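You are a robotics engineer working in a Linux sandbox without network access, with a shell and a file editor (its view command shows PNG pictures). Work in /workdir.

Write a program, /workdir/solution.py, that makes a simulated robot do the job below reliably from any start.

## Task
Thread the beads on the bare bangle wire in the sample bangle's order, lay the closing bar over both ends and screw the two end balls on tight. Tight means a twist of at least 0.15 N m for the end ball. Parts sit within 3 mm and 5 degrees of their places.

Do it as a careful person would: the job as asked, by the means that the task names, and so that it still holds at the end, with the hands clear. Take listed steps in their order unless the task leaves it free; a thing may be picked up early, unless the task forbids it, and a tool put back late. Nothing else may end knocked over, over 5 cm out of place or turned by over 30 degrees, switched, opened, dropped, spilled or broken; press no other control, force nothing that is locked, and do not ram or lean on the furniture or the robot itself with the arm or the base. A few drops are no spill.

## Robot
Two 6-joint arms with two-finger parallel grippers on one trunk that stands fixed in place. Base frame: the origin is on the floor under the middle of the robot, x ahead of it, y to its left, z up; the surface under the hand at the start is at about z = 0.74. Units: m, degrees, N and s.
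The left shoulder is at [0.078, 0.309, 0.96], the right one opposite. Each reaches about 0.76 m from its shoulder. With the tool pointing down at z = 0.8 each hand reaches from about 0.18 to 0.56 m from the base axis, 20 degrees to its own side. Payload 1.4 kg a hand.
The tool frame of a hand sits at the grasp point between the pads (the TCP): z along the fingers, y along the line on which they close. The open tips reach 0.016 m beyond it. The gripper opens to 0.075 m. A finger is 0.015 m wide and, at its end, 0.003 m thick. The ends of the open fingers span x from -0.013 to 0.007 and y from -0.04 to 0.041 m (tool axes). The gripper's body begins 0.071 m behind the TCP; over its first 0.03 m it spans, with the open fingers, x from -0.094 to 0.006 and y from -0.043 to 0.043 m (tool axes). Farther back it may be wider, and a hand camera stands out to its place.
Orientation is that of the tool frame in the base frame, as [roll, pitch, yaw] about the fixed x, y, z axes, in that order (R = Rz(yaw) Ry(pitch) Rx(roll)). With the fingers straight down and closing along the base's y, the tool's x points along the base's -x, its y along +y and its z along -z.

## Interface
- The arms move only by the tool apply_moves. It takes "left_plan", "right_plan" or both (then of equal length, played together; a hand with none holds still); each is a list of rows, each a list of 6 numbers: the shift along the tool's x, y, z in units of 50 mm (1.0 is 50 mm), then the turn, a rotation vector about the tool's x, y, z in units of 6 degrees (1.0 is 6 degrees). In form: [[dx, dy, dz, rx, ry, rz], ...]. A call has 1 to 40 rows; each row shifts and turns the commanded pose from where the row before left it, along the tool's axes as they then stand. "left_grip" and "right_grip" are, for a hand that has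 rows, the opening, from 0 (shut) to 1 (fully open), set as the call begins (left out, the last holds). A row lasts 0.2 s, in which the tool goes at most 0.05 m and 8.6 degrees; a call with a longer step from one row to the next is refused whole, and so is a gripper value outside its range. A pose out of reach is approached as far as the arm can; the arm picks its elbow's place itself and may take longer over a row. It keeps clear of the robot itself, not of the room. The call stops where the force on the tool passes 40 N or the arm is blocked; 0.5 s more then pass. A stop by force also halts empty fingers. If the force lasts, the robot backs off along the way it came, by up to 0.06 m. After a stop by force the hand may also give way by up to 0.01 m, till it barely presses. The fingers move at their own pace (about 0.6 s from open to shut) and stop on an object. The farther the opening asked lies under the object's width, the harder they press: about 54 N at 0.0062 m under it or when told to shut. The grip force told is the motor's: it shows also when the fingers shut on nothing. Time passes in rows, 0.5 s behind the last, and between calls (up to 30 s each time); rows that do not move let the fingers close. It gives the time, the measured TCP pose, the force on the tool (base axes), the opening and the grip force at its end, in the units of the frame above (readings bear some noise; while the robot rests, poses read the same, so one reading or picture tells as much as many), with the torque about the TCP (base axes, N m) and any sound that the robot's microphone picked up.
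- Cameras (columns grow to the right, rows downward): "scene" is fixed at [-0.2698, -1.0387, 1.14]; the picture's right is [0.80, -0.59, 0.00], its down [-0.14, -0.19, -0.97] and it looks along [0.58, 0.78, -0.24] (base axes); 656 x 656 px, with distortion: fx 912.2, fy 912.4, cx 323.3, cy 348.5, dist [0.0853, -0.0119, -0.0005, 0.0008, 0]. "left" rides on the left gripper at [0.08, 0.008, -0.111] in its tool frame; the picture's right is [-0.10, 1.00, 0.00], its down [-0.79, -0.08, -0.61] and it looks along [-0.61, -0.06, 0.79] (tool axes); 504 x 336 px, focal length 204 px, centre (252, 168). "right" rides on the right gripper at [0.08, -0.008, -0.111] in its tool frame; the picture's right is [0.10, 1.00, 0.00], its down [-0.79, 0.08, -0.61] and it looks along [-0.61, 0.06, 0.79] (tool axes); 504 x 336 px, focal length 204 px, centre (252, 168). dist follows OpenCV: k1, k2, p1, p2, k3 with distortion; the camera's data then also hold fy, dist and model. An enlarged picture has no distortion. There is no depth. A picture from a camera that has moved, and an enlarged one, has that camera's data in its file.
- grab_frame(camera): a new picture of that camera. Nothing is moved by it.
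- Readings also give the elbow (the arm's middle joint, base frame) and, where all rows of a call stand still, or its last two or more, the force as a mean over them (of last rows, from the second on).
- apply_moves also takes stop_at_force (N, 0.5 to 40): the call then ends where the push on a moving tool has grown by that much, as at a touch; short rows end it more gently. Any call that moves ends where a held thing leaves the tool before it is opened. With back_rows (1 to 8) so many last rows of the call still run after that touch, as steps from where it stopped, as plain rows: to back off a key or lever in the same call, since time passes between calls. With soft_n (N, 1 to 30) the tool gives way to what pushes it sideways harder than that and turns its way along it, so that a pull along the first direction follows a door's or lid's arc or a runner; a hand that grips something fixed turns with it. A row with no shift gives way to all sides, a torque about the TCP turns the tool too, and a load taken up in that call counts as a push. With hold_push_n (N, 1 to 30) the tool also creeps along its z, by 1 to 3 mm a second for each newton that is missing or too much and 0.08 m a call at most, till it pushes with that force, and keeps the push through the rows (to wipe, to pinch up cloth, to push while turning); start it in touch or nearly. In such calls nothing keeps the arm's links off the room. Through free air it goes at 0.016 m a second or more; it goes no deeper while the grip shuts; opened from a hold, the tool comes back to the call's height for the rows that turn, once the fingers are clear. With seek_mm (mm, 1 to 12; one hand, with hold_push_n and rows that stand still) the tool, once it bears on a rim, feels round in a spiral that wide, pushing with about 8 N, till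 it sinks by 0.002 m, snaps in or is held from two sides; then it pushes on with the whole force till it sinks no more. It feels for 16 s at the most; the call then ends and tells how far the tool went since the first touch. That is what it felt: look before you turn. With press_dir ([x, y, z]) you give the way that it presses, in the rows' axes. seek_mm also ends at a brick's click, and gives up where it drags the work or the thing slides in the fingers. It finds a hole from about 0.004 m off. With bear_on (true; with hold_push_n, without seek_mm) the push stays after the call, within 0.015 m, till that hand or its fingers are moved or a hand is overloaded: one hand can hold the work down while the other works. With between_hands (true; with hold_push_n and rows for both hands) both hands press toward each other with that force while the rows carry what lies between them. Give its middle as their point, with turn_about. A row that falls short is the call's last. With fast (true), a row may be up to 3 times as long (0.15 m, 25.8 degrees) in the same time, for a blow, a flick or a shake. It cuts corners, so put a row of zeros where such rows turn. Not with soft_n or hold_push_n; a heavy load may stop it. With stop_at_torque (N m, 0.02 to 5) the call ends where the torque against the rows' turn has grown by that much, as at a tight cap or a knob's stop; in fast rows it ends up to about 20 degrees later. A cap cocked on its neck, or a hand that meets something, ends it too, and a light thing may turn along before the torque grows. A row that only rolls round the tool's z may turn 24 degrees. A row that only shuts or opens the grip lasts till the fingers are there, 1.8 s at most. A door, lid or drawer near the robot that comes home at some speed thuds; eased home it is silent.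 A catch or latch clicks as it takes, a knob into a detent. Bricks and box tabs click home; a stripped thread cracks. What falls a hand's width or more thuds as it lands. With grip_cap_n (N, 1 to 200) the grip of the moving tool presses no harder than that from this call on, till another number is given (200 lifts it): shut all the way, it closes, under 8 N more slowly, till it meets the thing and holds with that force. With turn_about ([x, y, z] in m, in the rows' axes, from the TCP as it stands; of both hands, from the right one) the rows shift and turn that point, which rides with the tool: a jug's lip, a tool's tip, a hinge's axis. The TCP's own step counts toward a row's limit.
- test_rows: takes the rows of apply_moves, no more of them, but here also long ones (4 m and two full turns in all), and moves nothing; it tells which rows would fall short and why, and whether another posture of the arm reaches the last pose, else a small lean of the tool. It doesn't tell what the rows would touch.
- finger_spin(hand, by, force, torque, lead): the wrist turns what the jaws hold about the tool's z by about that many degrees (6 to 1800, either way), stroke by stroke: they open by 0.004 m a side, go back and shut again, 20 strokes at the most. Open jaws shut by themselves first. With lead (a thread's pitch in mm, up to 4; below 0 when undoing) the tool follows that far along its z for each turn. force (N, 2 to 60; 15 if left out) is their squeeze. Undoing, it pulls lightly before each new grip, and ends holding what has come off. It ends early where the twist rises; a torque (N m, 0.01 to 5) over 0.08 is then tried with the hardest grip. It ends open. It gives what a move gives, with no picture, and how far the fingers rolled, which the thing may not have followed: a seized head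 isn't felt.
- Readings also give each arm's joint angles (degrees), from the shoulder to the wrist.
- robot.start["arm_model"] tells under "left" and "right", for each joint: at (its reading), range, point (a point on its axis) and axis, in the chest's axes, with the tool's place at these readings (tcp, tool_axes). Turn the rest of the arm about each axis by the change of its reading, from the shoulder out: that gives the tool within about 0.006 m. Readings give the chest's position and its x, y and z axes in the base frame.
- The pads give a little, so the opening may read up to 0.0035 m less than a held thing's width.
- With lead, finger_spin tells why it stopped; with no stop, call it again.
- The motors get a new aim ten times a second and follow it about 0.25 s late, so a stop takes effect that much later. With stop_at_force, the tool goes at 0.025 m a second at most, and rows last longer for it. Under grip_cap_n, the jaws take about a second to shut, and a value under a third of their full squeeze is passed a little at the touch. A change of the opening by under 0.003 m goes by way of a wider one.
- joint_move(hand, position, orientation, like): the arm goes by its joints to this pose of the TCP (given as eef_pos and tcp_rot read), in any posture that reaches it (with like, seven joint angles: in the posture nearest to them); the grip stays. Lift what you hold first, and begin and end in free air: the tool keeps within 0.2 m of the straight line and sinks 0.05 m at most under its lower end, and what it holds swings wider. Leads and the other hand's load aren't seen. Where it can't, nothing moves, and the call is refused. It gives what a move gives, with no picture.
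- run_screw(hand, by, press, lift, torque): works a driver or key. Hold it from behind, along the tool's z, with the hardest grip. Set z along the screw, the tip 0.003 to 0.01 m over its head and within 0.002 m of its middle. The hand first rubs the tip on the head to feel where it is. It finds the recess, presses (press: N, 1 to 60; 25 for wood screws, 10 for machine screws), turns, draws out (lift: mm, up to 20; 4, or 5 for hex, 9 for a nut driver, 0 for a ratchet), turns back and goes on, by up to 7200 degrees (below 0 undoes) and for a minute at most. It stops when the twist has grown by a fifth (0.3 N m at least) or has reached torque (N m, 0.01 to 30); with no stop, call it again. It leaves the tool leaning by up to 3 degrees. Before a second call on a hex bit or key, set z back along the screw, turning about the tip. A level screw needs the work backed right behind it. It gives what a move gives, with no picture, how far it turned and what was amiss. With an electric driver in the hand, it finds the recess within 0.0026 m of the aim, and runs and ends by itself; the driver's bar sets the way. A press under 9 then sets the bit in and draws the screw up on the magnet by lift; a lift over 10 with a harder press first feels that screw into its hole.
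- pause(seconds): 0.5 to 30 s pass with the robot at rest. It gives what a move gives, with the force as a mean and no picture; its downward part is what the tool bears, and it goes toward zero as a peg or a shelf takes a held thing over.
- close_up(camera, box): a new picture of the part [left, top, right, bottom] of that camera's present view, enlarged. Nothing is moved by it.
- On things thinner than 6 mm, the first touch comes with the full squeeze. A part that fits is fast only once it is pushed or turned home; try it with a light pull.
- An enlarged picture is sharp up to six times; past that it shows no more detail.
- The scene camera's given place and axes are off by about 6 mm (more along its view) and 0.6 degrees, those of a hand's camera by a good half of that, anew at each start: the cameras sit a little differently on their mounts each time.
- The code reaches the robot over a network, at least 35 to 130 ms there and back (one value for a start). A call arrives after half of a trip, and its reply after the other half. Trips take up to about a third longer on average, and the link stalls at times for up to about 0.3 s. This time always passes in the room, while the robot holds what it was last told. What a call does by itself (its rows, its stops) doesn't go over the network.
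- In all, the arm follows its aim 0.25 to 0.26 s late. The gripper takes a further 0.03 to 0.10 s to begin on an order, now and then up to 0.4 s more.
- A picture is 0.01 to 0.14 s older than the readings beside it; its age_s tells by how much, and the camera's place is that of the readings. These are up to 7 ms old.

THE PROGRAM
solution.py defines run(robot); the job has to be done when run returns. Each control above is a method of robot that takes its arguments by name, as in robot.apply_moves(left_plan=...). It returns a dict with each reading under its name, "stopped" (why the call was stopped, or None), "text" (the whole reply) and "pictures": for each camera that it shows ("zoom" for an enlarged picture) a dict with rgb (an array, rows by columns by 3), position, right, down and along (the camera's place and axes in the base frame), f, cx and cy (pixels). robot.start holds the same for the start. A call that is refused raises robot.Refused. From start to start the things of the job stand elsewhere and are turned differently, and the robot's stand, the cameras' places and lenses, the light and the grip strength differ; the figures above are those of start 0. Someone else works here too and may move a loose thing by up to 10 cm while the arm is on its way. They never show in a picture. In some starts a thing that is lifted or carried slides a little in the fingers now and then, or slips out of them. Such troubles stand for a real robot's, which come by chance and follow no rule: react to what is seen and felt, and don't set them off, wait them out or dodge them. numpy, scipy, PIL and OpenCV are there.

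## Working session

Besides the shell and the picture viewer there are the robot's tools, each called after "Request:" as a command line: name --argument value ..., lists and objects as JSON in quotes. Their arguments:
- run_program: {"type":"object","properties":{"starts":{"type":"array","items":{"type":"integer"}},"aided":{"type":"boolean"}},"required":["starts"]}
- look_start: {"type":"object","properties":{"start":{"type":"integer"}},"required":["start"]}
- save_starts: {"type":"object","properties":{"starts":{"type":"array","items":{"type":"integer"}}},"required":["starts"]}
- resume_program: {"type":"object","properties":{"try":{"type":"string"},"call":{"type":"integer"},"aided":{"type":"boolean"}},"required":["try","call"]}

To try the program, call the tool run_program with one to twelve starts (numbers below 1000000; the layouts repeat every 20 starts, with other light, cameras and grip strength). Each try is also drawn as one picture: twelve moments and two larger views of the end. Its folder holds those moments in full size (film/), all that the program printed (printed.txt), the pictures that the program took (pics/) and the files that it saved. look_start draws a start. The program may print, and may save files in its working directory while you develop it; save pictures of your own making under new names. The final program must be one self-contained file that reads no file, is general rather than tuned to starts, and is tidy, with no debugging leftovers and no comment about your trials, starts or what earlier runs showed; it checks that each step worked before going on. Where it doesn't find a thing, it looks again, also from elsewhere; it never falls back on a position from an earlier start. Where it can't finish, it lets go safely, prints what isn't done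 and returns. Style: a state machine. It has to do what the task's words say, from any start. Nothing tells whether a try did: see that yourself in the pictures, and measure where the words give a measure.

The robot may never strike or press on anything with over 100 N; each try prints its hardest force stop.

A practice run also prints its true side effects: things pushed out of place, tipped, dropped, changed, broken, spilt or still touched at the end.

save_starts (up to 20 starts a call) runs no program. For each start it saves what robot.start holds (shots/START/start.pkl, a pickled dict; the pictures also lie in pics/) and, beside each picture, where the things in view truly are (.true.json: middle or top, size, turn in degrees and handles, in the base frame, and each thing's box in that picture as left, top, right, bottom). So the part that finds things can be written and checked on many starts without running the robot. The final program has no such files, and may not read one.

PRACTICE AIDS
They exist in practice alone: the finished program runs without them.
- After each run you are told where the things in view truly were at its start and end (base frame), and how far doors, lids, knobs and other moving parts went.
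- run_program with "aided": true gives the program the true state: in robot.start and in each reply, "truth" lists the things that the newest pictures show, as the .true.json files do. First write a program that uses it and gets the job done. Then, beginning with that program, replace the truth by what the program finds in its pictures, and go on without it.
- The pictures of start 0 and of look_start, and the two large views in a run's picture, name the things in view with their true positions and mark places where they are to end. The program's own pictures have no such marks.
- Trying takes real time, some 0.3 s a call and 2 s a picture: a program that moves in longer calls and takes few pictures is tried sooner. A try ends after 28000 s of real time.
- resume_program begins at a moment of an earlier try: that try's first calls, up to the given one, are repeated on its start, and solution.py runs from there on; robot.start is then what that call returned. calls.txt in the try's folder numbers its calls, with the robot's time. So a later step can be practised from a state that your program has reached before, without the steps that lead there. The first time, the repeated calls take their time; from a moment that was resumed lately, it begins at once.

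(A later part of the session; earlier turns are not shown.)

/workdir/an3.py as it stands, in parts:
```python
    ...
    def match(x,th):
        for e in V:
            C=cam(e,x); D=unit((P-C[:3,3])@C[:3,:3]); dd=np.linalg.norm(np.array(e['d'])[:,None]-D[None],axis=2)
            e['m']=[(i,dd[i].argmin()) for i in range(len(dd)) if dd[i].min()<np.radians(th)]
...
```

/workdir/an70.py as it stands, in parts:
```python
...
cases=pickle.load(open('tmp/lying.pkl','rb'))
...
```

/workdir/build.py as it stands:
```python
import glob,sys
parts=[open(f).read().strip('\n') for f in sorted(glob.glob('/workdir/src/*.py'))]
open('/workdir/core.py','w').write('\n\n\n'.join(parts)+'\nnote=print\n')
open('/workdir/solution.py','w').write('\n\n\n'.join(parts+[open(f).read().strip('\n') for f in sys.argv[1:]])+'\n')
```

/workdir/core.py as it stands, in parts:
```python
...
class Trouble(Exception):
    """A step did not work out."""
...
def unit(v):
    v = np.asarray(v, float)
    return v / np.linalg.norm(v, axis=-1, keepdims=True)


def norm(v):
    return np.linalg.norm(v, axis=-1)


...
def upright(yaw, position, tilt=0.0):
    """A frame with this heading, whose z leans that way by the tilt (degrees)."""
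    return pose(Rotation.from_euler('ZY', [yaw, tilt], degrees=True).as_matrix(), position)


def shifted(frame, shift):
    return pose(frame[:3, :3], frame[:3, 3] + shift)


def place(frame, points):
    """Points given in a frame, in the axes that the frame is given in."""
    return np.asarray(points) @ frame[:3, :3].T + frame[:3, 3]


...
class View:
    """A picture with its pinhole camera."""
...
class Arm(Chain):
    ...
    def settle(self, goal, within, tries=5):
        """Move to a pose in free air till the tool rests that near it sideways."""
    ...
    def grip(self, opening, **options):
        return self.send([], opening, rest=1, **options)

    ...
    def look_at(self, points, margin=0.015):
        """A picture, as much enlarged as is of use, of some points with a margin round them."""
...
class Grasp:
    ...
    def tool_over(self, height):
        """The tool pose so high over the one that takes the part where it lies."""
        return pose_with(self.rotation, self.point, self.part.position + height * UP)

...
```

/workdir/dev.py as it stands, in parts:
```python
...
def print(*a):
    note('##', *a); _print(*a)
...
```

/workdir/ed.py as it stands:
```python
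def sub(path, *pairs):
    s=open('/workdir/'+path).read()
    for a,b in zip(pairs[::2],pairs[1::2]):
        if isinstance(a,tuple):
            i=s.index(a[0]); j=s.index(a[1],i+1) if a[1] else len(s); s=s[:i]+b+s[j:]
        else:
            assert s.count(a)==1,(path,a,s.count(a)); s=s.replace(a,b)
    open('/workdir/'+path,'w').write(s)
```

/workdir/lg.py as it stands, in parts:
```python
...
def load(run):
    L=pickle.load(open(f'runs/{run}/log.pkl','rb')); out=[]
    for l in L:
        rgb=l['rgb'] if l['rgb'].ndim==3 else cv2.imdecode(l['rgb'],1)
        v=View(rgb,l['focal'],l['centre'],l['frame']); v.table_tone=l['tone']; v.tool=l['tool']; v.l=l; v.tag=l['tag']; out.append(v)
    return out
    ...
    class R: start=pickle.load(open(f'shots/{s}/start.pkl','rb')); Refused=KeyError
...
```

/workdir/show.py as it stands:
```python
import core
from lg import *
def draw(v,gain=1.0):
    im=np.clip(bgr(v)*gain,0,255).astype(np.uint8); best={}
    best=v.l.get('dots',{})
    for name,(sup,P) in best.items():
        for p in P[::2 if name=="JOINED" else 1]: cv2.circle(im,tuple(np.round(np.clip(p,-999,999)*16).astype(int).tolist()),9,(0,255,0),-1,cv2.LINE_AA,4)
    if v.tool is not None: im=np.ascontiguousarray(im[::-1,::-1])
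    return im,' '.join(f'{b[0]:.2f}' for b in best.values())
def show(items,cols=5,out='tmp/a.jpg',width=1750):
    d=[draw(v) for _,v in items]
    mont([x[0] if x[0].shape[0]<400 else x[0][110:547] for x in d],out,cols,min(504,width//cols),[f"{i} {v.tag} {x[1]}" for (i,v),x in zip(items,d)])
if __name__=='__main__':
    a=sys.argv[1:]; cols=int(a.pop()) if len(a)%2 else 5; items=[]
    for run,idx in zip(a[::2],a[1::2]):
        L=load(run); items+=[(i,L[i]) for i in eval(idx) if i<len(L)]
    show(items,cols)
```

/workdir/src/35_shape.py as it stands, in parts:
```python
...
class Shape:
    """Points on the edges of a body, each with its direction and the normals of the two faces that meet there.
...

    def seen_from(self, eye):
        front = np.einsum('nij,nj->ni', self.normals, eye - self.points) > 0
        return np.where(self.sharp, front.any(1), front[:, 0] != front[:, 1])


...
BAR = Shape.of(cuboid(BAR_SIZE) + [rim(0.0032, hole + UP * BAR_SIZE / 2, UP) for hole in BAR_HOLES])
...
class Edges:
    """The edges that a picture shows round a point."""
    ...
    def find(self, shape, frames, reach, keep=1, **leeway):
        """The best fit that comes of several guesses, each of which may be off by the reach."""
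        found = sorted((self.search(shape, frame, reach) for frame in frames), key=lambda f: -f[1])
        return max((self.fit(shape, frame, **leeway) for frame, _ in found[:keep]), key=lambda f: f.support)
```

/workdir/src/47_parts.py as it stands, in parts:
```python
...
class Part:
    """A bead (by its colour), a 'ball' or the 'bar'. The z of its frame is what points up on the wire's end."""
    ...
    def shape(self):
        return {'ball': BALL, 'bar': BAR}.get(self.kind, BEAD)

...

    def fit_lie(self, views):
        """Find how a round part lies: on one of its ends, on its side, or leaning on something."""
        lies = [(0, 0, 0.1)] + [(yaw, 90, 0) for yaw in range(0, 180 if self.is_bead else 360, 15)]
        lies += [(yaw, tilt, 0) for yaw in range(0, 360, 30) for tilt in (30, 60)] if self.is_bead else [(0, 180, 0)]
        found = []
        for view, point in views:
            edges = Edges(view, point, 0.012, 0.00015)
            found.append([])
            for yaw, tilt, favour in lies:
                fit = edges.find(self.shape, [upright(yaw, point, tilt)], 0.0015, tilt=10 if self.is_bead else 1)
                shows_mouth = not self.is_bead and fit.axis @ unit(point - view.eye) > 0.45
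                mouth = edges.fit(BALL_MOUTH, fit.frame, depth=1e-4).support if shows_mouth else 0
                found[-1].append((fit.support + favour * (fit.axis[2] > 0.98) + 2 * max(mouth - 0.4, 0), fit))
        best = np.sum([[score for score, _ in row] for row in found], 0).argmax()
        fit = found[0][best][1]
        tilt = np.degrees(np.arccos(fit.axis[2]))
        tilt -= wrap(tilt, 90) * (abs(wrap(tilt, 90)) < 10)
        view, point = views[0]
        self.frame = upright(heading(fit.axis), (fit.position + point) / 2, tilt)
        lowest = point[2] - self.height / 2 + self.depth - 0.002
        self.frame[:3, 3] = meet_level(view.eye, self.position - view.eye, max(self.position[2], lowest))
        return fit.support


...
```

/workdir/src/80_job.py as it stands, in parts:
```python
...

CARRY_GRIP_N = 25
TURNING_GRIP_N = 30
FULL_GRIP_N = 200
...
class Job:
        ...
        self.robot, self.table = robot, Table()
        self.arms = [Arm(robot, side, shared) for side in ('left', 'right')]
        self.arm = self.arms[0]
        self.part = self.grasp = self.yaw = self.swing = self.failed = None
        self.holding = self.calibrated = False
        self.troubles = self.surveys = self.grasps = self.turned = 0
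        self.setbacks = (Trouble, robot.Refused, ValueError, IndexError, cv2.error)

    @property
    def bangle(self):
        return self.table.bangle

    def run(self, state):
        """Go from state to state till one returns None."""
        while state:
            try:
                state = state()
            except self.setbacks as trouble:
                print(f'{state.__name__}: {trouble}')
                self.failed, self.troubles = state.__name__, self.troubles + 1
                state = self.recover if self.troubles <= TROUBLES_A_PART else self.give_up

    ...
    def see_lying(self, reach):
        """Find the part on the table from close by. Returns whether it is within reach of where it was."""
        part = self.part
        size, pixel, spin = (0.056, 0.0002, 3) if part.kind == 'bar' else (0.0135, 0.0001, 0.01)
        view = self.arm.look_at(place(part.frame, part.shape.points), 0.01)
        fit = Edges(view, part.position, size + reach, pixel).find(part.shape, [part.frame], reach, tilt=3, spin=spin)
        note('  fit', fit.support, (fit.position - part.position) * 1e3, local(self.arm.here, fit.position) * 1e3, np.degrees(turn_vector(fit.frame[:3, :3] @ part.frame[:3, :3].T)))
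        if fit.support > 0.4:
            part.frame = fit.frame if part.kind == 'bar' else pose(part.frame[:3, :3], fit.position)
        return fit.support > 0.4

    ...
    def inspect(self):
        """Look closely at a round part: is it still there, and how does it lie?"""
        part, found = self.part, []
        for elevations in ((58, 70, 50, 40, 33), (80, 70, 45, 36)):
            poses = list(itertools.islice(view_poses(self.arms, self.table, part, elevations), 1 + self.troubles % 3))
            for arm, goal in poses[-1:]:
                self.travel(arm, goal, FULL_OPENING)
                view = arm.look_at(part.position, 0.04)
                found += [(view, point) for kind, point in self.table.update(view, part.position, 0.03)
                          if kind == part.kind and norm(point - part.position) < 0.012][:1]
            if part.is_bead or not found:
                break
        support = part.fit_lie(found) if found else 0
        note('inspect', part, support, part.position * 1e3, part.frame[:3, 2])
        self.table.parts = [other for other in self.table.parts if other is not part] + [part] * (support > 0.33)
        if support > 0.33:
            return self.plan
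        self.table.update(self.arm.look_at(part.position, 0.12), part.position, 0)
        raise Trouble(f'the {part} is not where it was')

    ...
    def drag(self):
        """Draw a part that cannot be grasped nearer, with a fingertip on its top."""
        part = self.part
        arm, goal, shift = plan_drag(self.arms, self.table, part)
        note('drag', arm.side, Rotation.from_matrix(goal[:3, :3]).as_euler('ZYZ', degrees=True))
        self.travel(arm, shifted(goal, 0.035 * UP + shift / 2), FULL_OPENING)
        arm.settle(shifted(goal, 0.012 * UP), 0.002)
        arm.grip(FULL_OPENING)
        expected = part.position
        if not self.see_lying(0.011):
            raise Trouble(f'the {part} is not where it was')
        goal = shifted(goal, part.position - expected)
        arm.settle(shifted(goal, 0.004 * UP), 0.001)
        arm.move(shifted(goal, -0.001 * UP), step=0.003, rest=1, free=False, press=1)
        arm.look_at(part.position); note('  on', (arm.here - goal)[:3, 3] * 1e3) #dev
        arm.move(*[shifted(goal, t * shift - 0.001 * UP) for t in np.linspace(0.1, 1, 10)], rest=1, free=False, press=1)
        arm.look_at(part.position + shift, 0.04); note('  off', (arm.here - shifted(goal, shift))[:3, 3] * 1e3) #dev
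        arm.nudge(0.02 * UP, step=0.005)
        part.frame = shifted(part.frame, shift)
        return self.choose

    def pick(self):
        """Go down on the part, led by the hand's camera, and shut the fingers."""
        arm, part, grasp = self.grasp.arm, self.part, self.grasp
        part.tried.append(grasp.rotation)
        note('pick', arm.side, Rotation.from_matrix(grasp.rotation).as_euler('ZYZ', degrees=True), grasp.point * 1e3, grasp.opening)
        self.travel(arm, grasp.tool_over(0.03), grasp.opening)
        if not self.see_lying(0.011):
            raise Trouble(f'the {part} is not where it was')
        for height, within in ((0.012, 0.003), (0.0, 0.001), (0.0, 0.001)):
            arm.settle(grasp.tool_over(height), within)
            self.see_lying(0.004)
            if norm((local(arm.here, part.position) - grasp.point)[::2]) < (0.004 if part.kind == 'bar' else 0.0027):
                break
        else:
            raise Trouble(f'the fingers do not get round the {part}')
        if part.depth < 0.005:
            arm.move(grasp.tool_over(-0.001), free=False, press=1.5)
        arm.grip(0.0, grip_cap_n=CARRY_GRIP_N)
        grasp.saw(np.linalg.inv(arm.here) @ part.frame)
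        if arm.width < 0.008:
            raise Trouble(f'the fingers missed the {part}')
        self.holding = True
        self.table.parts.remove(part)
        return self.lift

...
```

View /workdir/tmp/a.jpg

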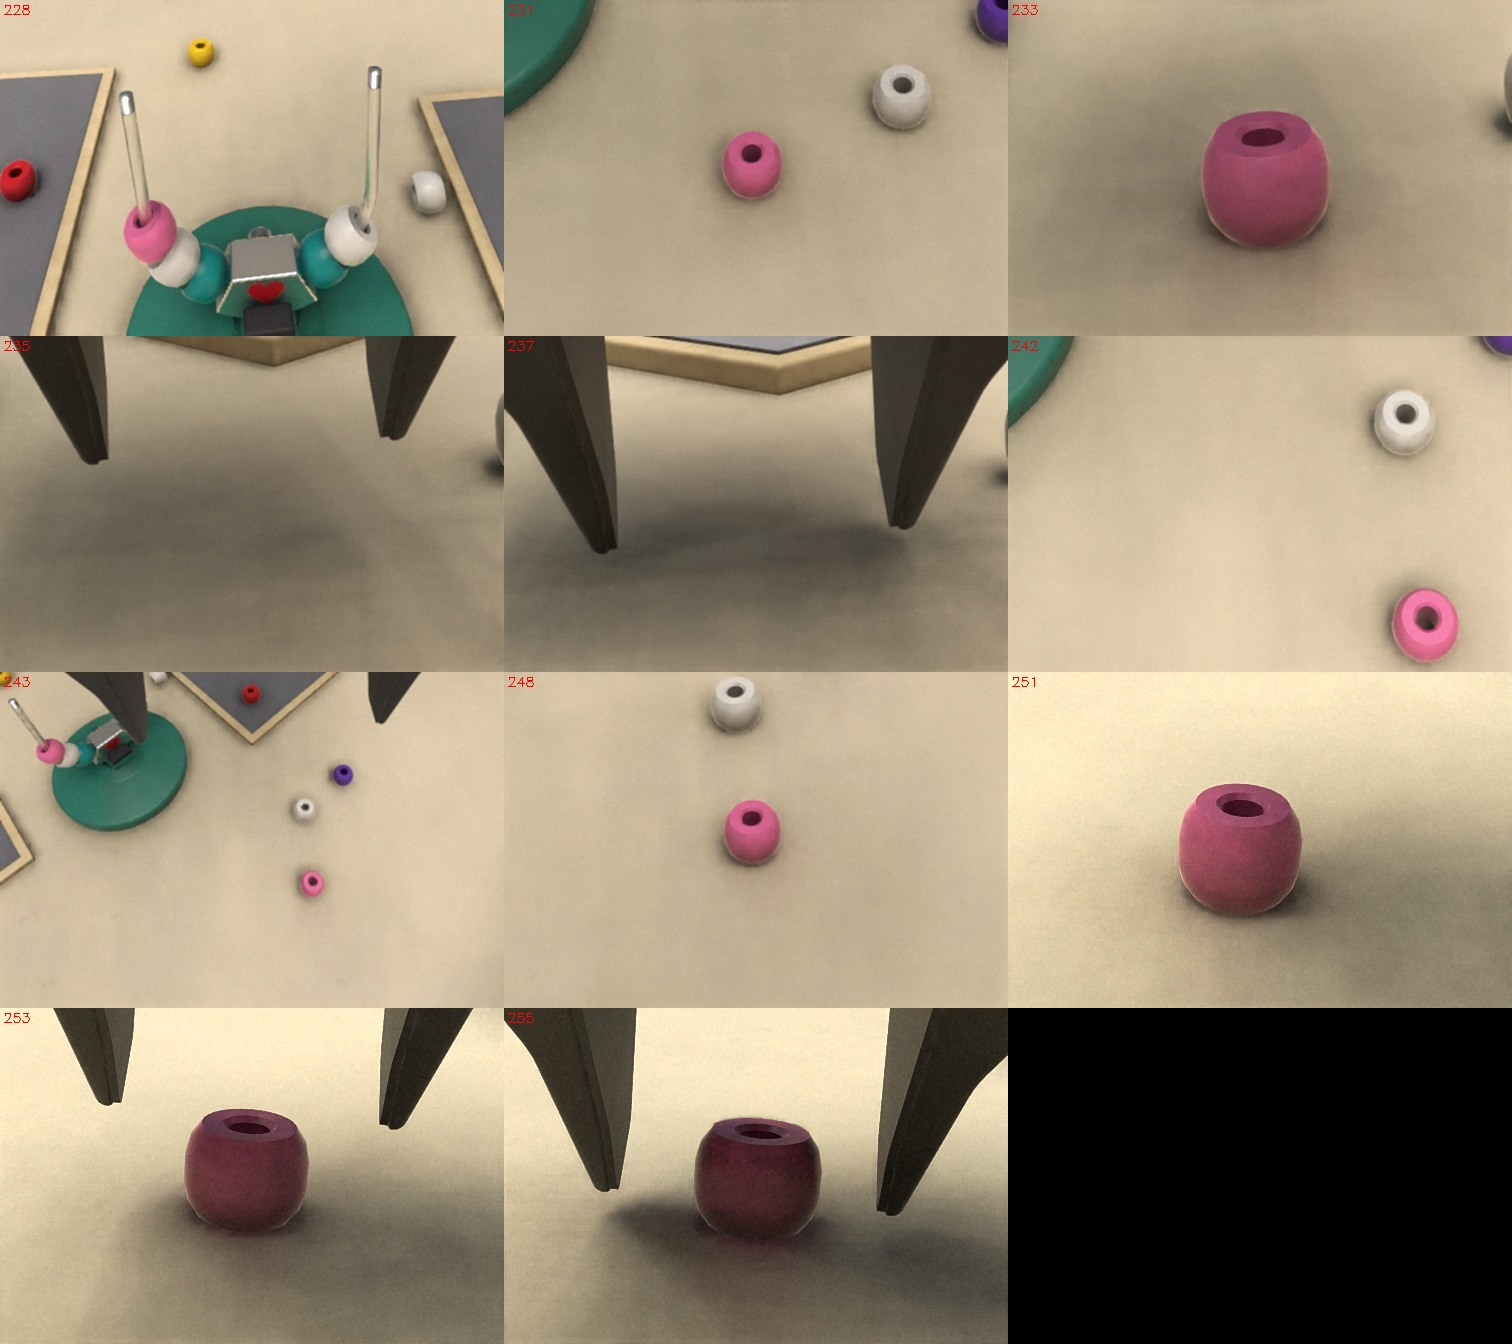

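```bash
cd /workdir && cat > tmp/e.py <<'EOF'
from ed import sub
sub('src/35_shape.py','''    def seen_from(self, eye):''','''    @property
    def flank(self):
        """The same body without its sharp edges."""
        return Shape(*(column[~self.sharp] for column in vars(self).values()))

    def seen_from(self, eye):''')
sub('src/47_parts.py','''    def fit_lie(self, views):''','''    def fit_in(self, view, reach):
        """Where a close picture shows it. Seen edge-on, rims match any level line, so the flank is fitted first."""
        if self.kind == 'bar':
            return Edges(view, self.position, 0.056 + reach, 0.0002).find(BAR, [self.frame], reach, tilt=3, spin=3)
        edges, sight = Edges(view, self.position, 0.0135 + reach), unit(self.position - view.eye)
        guesses = [shifted(self.frame, farther * sight) for farther in np.linspace(-0.012, 0.012, 5)]
        return edges.fit(self.shape, edges.find(self.shape.flank, guesses, reach, keep=3, tilt=1).frame, tilt=3)

    def fit_lie(self, views):''')
sub('src/80_job.py','''        size, pixel, spin = (0.056, 0.0002, 3) if part.kind == 'bar' else (0.0135, 0.0001, 0.01)
        view = self.arm.look_at(place(part.frame, part.shape.points), 0.01)
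        fit = Edges(view, part.position, size + reach, pixel).find(part.shape, [part.frame], reach, tilt=3, spin=spin)
''','''        fit = part.fit_in(self.arm.look_at(place(part.frame, part.shape.points), 0.01), reach)
''','''CARRY_GRIP_N = 25
''','''TOUCH_GRIP_N = 4
CARRY_GRIP_N = 25
''','''        arm.grip(0.0, grip_cap_n=CARRY_GRIP_N)
''','''        for squeeze in (TOUCH_GRIP_N, CARRY_GRIP_N):
            arm.grip(0.0, grip_cap_n=squeeze)
''','''"""Go down on the part, led by the hand's camera, and shut the fingers."""''','''"""Go down on the part, led by the hand's camera, and shut the fingers: gently at first, lest it spring out."""''')
EOF
PYTHONPATH=. python3 tmp/e.py && python3 build.py && cat > an74.py <<'EOF'
from an70 import *
A,el=pickle.load(open('tmp/an70.pkl','rb'))
def one(i):
    c=cases[i]; rng=np.random.default_rng(i)
    rgb=c['rgb'] if c['rgb'].ndim==3 else cv2.imdecode(c['rgb'],1)
    v=View(rgb,c['focal'],c['centre'],c['frame']); name,fr,sup=c['fit']
    if abs(fr[2,2])>.95: fr=upright(0,fr[:3,3],0 if fr[2,2]>0 else 180)
    s=unit(fr[:3,3]-v.eye); out=[]
    for reach in (.004,.011,.011):
        d=rng.uniform(-1,1,3)*reach*.6; d-=d@s*s
        t=time.time(); f=Part('white' if name=='BEAD' else 'ball',shifted(fr,d+s*rng.uniform(-.012,.012))).fit_in(v,reach)
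        out.append((norm(f.position-fr[:3,3])*1e3,f.support,time.time()-t))
    return out
if __name__=='__main__':
    with Pool(2) as P: R=np.array(P.map(one,range(len(cases))))
    print(R[:,:,2].mean(0))
    for i in np.where((R[:,:,0]>2).any(1)|(R[:,:,1]<.45).any(1))[0]: print(i,round(cases[i]['fit'][2],2),round(el[i]),R[i,:,0],R[i,:,1])
EOF
python3 an74.py
```

```text
[ 0.08  0.14  0.14]
27 0.44 28 [ 1.90  3.18  3.01] [ 0.13  0.23  0.28]
28 0.28 21 [ 5.44  2.95  2.57] [ 0.32  0.25  0.24]
29 0.29 16 [ 6.78  1.54  7.42] [ 0.25  0.26  0.28]
75 0.58 6 [ 4.59  4.93  5.55] [ 0.51  0.53  0.59]
94 0.15 25 [ 11.53  24.65   9.07] [ 0.15  0.16  0.13]
170 0.33 38 [ 0.12  0.12  0.44] [ 0.28  0.32  0.31]
181 0.11 25 [ 18.93  20.95  19.52] [ 0.04  0.18  0.02]
331 0.67 18 [ 3.29  3.27  3.28] [ 0.79  0.80  0.79]
344 0.07 31 [ 1.46  1.37  1.57] [ 0.11  0.12  0.11]
```

```bash
cd /workdir && grep -n -E "^\[(9[5-9]|10[0-9]|11[0-5])\]" runs/031_start400/trace.txt | cut -c1-170; echo; grep -n -E "^\[(20[0-9]|21[0-8])\]" runs/031_start410/trace.txt | cut -c1-170; python3 show.py 031_start400 "[100,101,102,103,106,107,108]" 031_start410 "[204,205,206,207,208]" 4
```

```text
236:[95]   fit 0.867 [-0.47 -0.51 -2.29] [20.02 -0.85 37.79] [-0.07  0.98  0.00]
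237:[96]   fit 0.867 [ 0.56 -0.53  0.30] [ 9.10 -0.72 22.22] [-0.07  0.70  0.00]
238:[97]   fit 0.877 [-0.01  0.24 -0.95] [ 3.28 -0.64 12.90] [-0.04  0.60  0.00]
239:[97] >> lift call 264 snap 81 t=378 real=426 7
240:[98] held 0.859 [ 1.02 -0.05 11.73] [-0.18  0.49 -0.00] 0.015
241:[98] >> line_up call 268 snap 82 t=383 real=430 7
242:[99] ends 0.952 0.941 [-0.15  1.27  0.47] [-0.21  1.37  0.28]
243:[99] fars [ 0.23  0.19] [ 0.09  0.00  0.17]
244:[99] held 0.773 [ 1.02 -0.04 11.73] [ 0.07 -0.19  0.00] 0.015
245:[100] ends 0.935 0.935 [-0.11  0.09 -0.08] [-0.17  0.12 -0.25]
246:[100] fars [ 0.07  0.05] [ 0.08  0.00  0.17]
247:[100] held 0.81 [ 1.01 -0.04 11.72] [ 0.01 -0.07  0.00] 0.015
248:[100] >> thread call 274 snap 83 t=389 real=437 7
249:[100]   above
250:[100]   sunk [-0.00  0.00  0.00]
251:[100]   true [-2.22  0.27  2.00] 0
252:[100]   sunk [-0.00  0.00 -0.01]
253:[100]   true [ 0.00  0.00 -6.00] 0
254:[100]   sunk [-0.00  0.00 -0.01]
255:[100]   true [ -1.28   0.60 -10.00] 0
256:[100] >> check call 279 snap 84 t=395 real=441 7
257:[101] wire 0.635 [495.28 -46.50 866.71] 0.009
258:[101] check yellow bead 0.844 [-0.25  0.10 -0.24] yellow
259:[101] >> advance call 282 snap 85 t=398 real=444 7
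260:[101] >> choose call 282 snap 86 t=398 real=444 8
261:[101] >> inspect call 282 snap 87 t=398 real=444 8
262:[102] inspect white bead 0.551 [ 513.95 -127.78  750.15] [-0.42  0.34  0.84]
263:[102] >> plan call 284 snap 88 t=401 real=447 8
264:[102] >> pick call 284 snap 89 t=401 real=451 8
265:[102] pick right [  91.22  140.00    0.00] [  2.00   0.00  11.20] 0.032
266:[103]   fit 0.44 [ 3.23 -1.30 -3.83] [24.60 -4.74 36.25] [-1.57  1.54 -1.40]
267:[104]   fit 0.283 [-0.03  1.14 -0.64] [ 10.56   0.06  22.99] [-2.36 -2.42 -0.19]
268:[105]   fit 0.294 [-0.35  0.11  1.05] [ 1.56 -0.03 10.95] [ 1.25  0.38  0.48]
269:[105] >> lift call 292 snap 90 t=414 real=458 8
270:[106] held 0.304 [ 2.61 -0.49 10.64] [ 1.28  0.12 -0.01] 0.015
271:[106] ## lift: the white bead is not in the fingers as it was
272:[106] >> recover call 296 snap 91 t=419 real=462 8
273:[106] >> lift call 297 snap 92 t=421 real=463 8
274:[107] held 0.28 [ 2.54 -0.48 10.59] [-0.36 -0.07  0.00] 0.015
275:[107] ## lift: the white bead is not in the fingers as it was
276:[107] >> recover call 301 snap 93 t=425 real=467 8
277:[107] >> lift call 302 snap 94 t=427 real=468 8
278:[108] held 0.287 [ 2.62 -0.59 10.65] [ 0.31 -1.23 -0.01] 0.015
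279:[108] ## lift: the white bead is not in the fingers as it was
280:[108] >> recover call 306 snap 95 t=431 real=472 8
281:[108] >> lift call 307 snap 96 t=433 real=473 8
282:[109] held 0.269 [ 2.65 -0.57 10.67] [ 1.93 -1.07 -0.00] 0.015
283:[109] ## lift: the white bead is not in the fingers as it was
284:[109] >> recover call 309 snap 97 t=434 real=475 8
285:[109] >> set_down call 310 snap 98 t=436 real=476 8
286:[109] set [-0.16  0.93  1.62]
287:[109] >> choose call 315 snap 99 t=446 real=483 8
288:[109] >> inspect call 315 snap 100 t=446 real=483 8
289:[110] inspect white bead 0.685 [ 340.41    1.10  745.86] [-0.00  0.00  1.00]
290:[110] >> plan call 318 snap 101 t=457 real=490 8
291:[110] >> pick call 318 snap 102 t=457 real=490 8
292:[110] pick right [  46.16  140.00    0.00] [  3.10   0.00  12.10] 0.032
293:[111]   fit 0.787 [-0.39 -0.27 -0.14] [ 21.06   3.89  33.06] [-0.05  0.72  0.00]
294:[112]   fit 0.847 [-0.84  0.07  0.14] [ 10.04   0.33  20.87] [ 0.14  0.61  0.00]
295:[113]   fit 0.864 [-0.34 -0.14  0.06] [  3.77   0.23  12.53] [ 0.47  0.43 -0.00]
296:[113] >> lift call 326 snap 103 t=473 real=498 8
297:[114] held 0.772 [ 1.99 -0.12 11.65] [ 0.17  0.11  0.00] 0.015
298:[114] >> line_up call 329 snap 104 t=476 real=501 8
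299:[115] ends 0.898 0.898 [-0.19 -1.67 -0.63] [ 0.03 -1.87 -0.59]
300:[115] fars [-0.49 -0.55] [-0.09  0.00 -0.12]
301:[115] held 0.704 [ 1.99 -0.08 11.65] [ 0.39  0.18  0.00] 0.015

325:[203] >> find_wire call 522 snap 117 t=735 real=705 9
326:[204] wire 0.58 [ 493.39   98.74  867.48] 0.687
327:[204] check white bead 0.197 [-0.24 -1.27  0.11] yellow
328:[204] >> choose call 524 snap 118 t=746 real=714 9
329:[204] >> inspect call 524 snap 119 t=746 real=714 9
330:[205] inspect white bead 0.428 [ 505.02   41.26  753.94] [-0.38 -0.42  0.82]
331:[205] >> plan call 526 snap 120 t=751 real=717 9
332:[205] >> drag call 526 snap 121 t=751 real=720 9
333:[205] drag left [   9.83  104.00   90.00]
334:[206]   fit 0.329 [ 0.04  8.96 -3.89] [  9.80 -63.96  11.73] [-1.75 -1.71 -1.71]
335:[206] ## drag: the white bead is not where it was
336:[206] >> recover call 532 snap 122 t=762 real=725 9
337:[206] >> choose call 534 snap 123 t=767 real=727 9
338:[206] >> inspect call 534 snap 124 t=767 real=727 9
339:[207] inspect white bead 0.709 [ 512.93   41.65  751.00] [-0.00 -0.00  1.00]
340:[207] >> plan call 537 snap 125 t=773 real=731 9
341:[207] >> drag call 537 snap 126 t=773 real=736 9
342:[207] drag left [  10.30  120.00   90.00]
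343:[208]   fit 0.523 [-0.57  4.04 -3.53] [  3.19 -58.95  15.63] [ 1.32  1.16  0.00]
344:[209]   on [-0.07 -0.59 -0.70]
345:[210]   off [-1.05  1.74 -1.85]
346:[210] >> choose call 552 snap 127 t=796 real=749 9
347:[210] >> inspect call 552 snap 128 t=796 real=749 9
348:[211] inspect white bead 0 [ 473.01   38.53  747.47] [-0.00 -0.00  1.00]
349:[212] ## inspect: the white bead is not where it was
350:[212] >> recover call 556 snap 129 t=802 real=753 9
351:[212] >> choose call 558 snap 130 t=806 real=755 9
352:[212] >> inspect call 558 snap 131 t=806 real=755 9
353:[213] inspect white bead 0.759 [ 494.30   38.39  751.00] [ 0.00  0.00  1.00]
354:[213] >> plan call 560 snap 132 t=808 real=758 9
355:[213] >> pick call 560 snap 133 t=808 real=766 9
356:[213] pick right [  89.81  127.00    0.00] [  3.07   0.00  12.07] 0.032
357:[214]   fit 0.84 [ 6.81  0.40 -7.75] [31.72 -8.60 35.60] [ 0.37  0.43 -0.00]
358:[215]   fit 0.72 [ 0.29  0.14 -0.91] [12.38 -1.62 20.91] [ 0.63  0.44 -0.00]
359:[216]   fit 0.662 [-0.03 -2.15 -0.87] [  4.91   0.40  10.61] [-1.92  0.44 -0.01]
360:[216] >> lift call 570 snap 134 t=831 real=778 9
361:[217] held 0.532 [ 5.92 -0.33 10.02] [ 0.89  1.39 -0.01] 0.015
362:[217] >> line_up call 574 snap 135 t=836 real=782 9
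363:[218] ends 0.839 0.704 [-0.79  1.28 -2.38] [-0.89  1.76 -3.44]
364:[218] fars [ 1.07  0.92] [ 0.25  0.00  1.03]
365:[218] held 0.479 [ 5.96 -0.15 10.04] [-0.12  0.99 -0.00] 0.015
```

View /workdir/tmp/a.jpg

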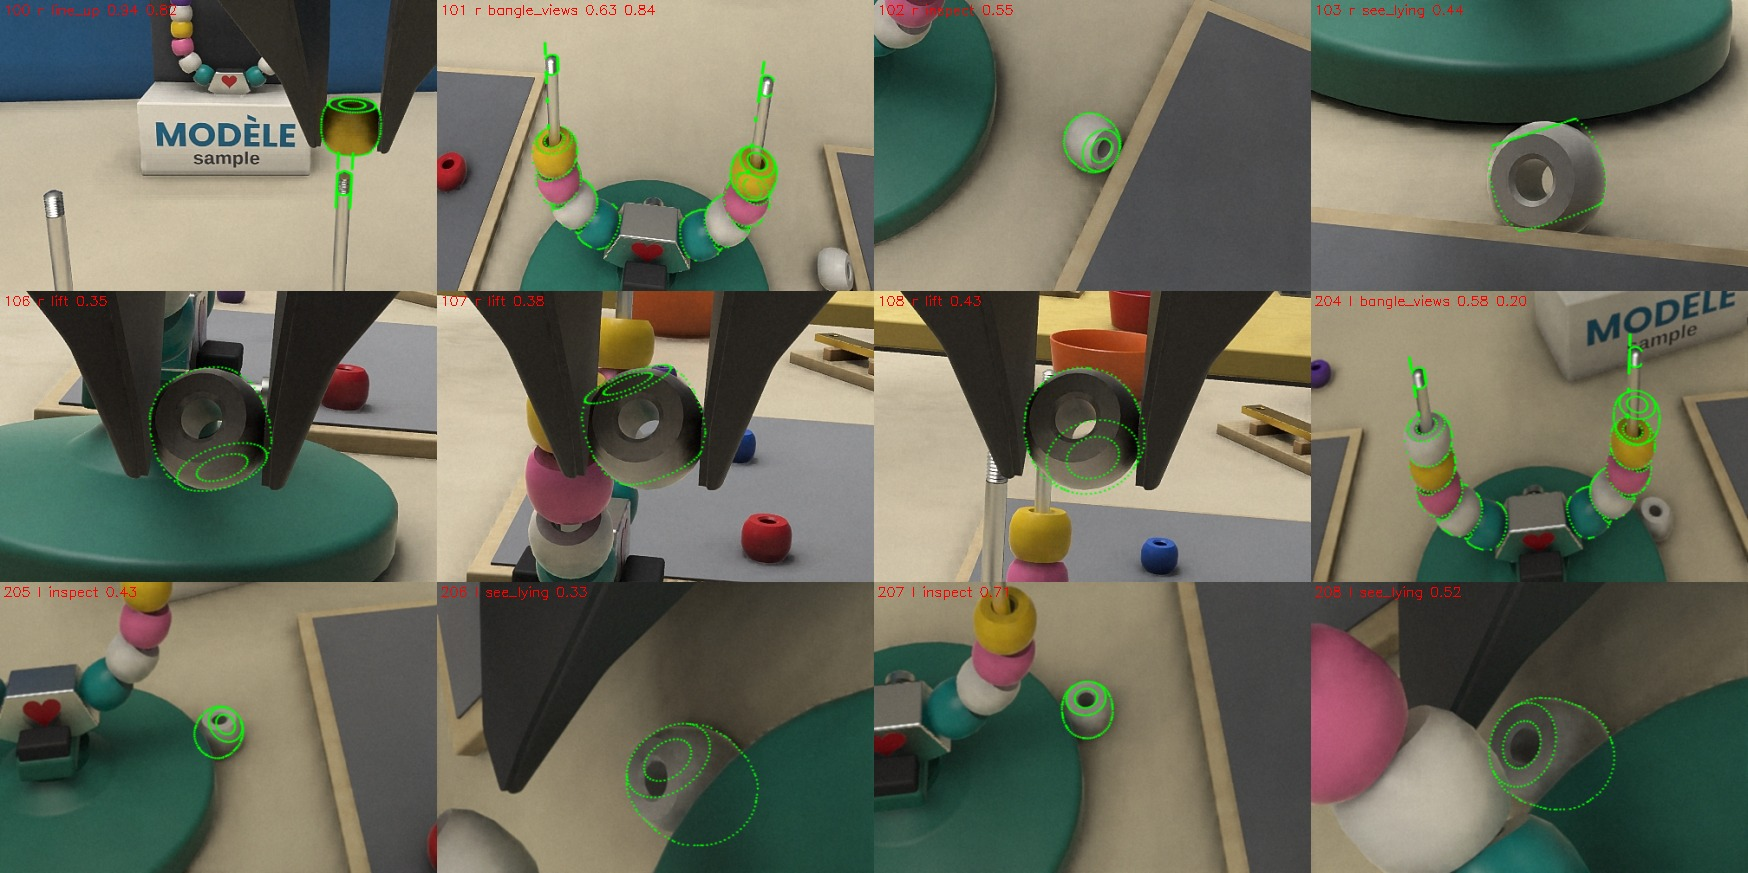

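```bash
cd /workdir && cat > an75.py <<'EOF'
import re,glob,sys,numpy as np
np.set_printoptions(precision=2,suppress=True,floatmode='fixed',sign=' ',linewidth=200)
num=lambda s:[float(x) for x in re.findall(r'-?\d+\.?\d*',s)]
n=0;S={}
for f in sorted(sum((glob.glob(f'runs/{p}*/trace.txt') for p in sys.argv[1:]),[])):
    L=open(f).read().split('\n'); kind=''
    for i,l in enumerate(L):
        if '] inspect ' in l: kind=l.split()[2]
        if '] bar ' in l: kind='bar'
        if re.match(r'\[\d+\] pick ',l):
            a=num(l.split('pick')[1]); fits=[]
            for m in L[i+1:i+9]:
                if ']   fit' not in m: break
                fits.append(num(m.split('fit')[1]))
            n+=1; s=np.array([x[0] for x in fits])
            if len(s)>=3: S.setdefault(kind if kind in('bar','end','white') else 'bead',[]).append(s[:3])
            if len(s) and s.min()<.48: print(f[5:18],l.split()[0],kind,round(180-a[1]),s)
print(n)
for k,v in S.items(): print(k,len(v),np.percentile(v,[0,5,50],axis=0).T.ravel())
EOF
python3 an75.py 028 029 030 031 032
```

```text
028_start205/ [78] yellow 45 [ 0.90  0.17  0.83]
028_start205/ [124] yellow 45 [ 0.16]
028_start205/ [159] yellow 45 [ 0.14]
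028_start205/ [192] yellow 45 [ 0.12]
029_start204/ [59] white 40 [ 0.05]
029_start208/ [126] purple 35 [ 0.04]
029_start217/ [54] white 40 [ 0.02]
029_start219/ [78] yellow 40 [ 0.06]
029_start314/ [38] teal 40 [ 0.10]
030_start307/ [96] yellow 35 [ 0.08]
030_start307/ [108] white 50 [ 0.28]
030_start401/ [46] white 50 [ 0.34]
030_start401/ [56] white 40 [ 0.02]
030_start402/ [102] white 40 [ 0.09]
030_start405/ [70] pink 35 [ 0.06]
031_start400/ [102] white 40 [ 0.44  0.28  0.29]
031_start404/ [30] teal 40 [ 0.15]
031_start404/ [166] bar 40 [ 0.40]
031_start412/ [30] teal 40 [ 0.11]
031_start418/ [84] yellow 40 [ 0.07]
032_start404/ [42] bar 35 [ 0.45  0.49  0.42  0.45]
032_start410/ [68] bar 20 [ 0.45  0.45  0.62]
032_start412/ [74] bar 50 [ 0.58  0.61  0.28]
032_start416/ [42] bar 40 [ 0.33]
032_start416/ [50] bar 35 [ 0.41  0.39  0.31]
032_start418/ [48] bar 45 [ 0.24]
032_start418/ [51] bar 40 [ 0.32]
032_start418/ [54] bar 0 [ 0.45  0.44  0.47]
032_start418/ [58] bar 4 [ 0.41  0.34  0.34]
032_start418/ [63] bar 20 [ 0.37]
032_start418/ [65] bar 20 [ 0.26]
032_start418/ [68] bar 45 [ 0.33]
032_start418/ [70] bar 0 [ 0.21]
749
bead 345 [ 0.72  0.76  0.84  0.17  0.74  0.83  0.54  0.72  0.83]
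white 192 [ 0.44  0.65  0.80  0.28  0.69  0.81  0.29  0.64  0.80]
bar 83 [ 0.41  0.46  0.81  0.34  0.49  0.80  0.28  0.48  0.76]
end 90 [ 0.61  0.78  0.91  0.63  0.77  0.92  0.48  0.64  0.89]
```

```bash
cd /workdir && cat > tmp/e.py <<'EOF'
from ed import sub
sub('src/80_job.py','''        if not self.see_lying(0.011):
            raise Trouble(f'the {part} is not where it was')
        for height, within in ((0.012, 0.003), (0.0, 0.001), (0.0, 0.001)):
            arm.settle(grasp.tool_over(height), within)
            self.see_lying(0.004)
''','''        seen = self.see_lying(0.011)
        for height, within in ((0.012, 0.003), (0.0, 0.001), (0.0, 0.001)):
            if not seen:
                raise Trouble(f'the {part} is not where it was')
            arm.settle(grasp.tool_over(height), within)
            seen = self.see_lying(0.004)
''','''            if part.is_bead or not found:
''','''            if not found or part.is_bead and not self.troubles:
''')
EOF
PYTHONPATH=. python3 tmp/e.py && python3 build.py dev.py && df -h /workdir | tail -1; du -sh runs
```

```text
/dev/vda        252G  9.2G   72G  12% /
6.1G	runs
```

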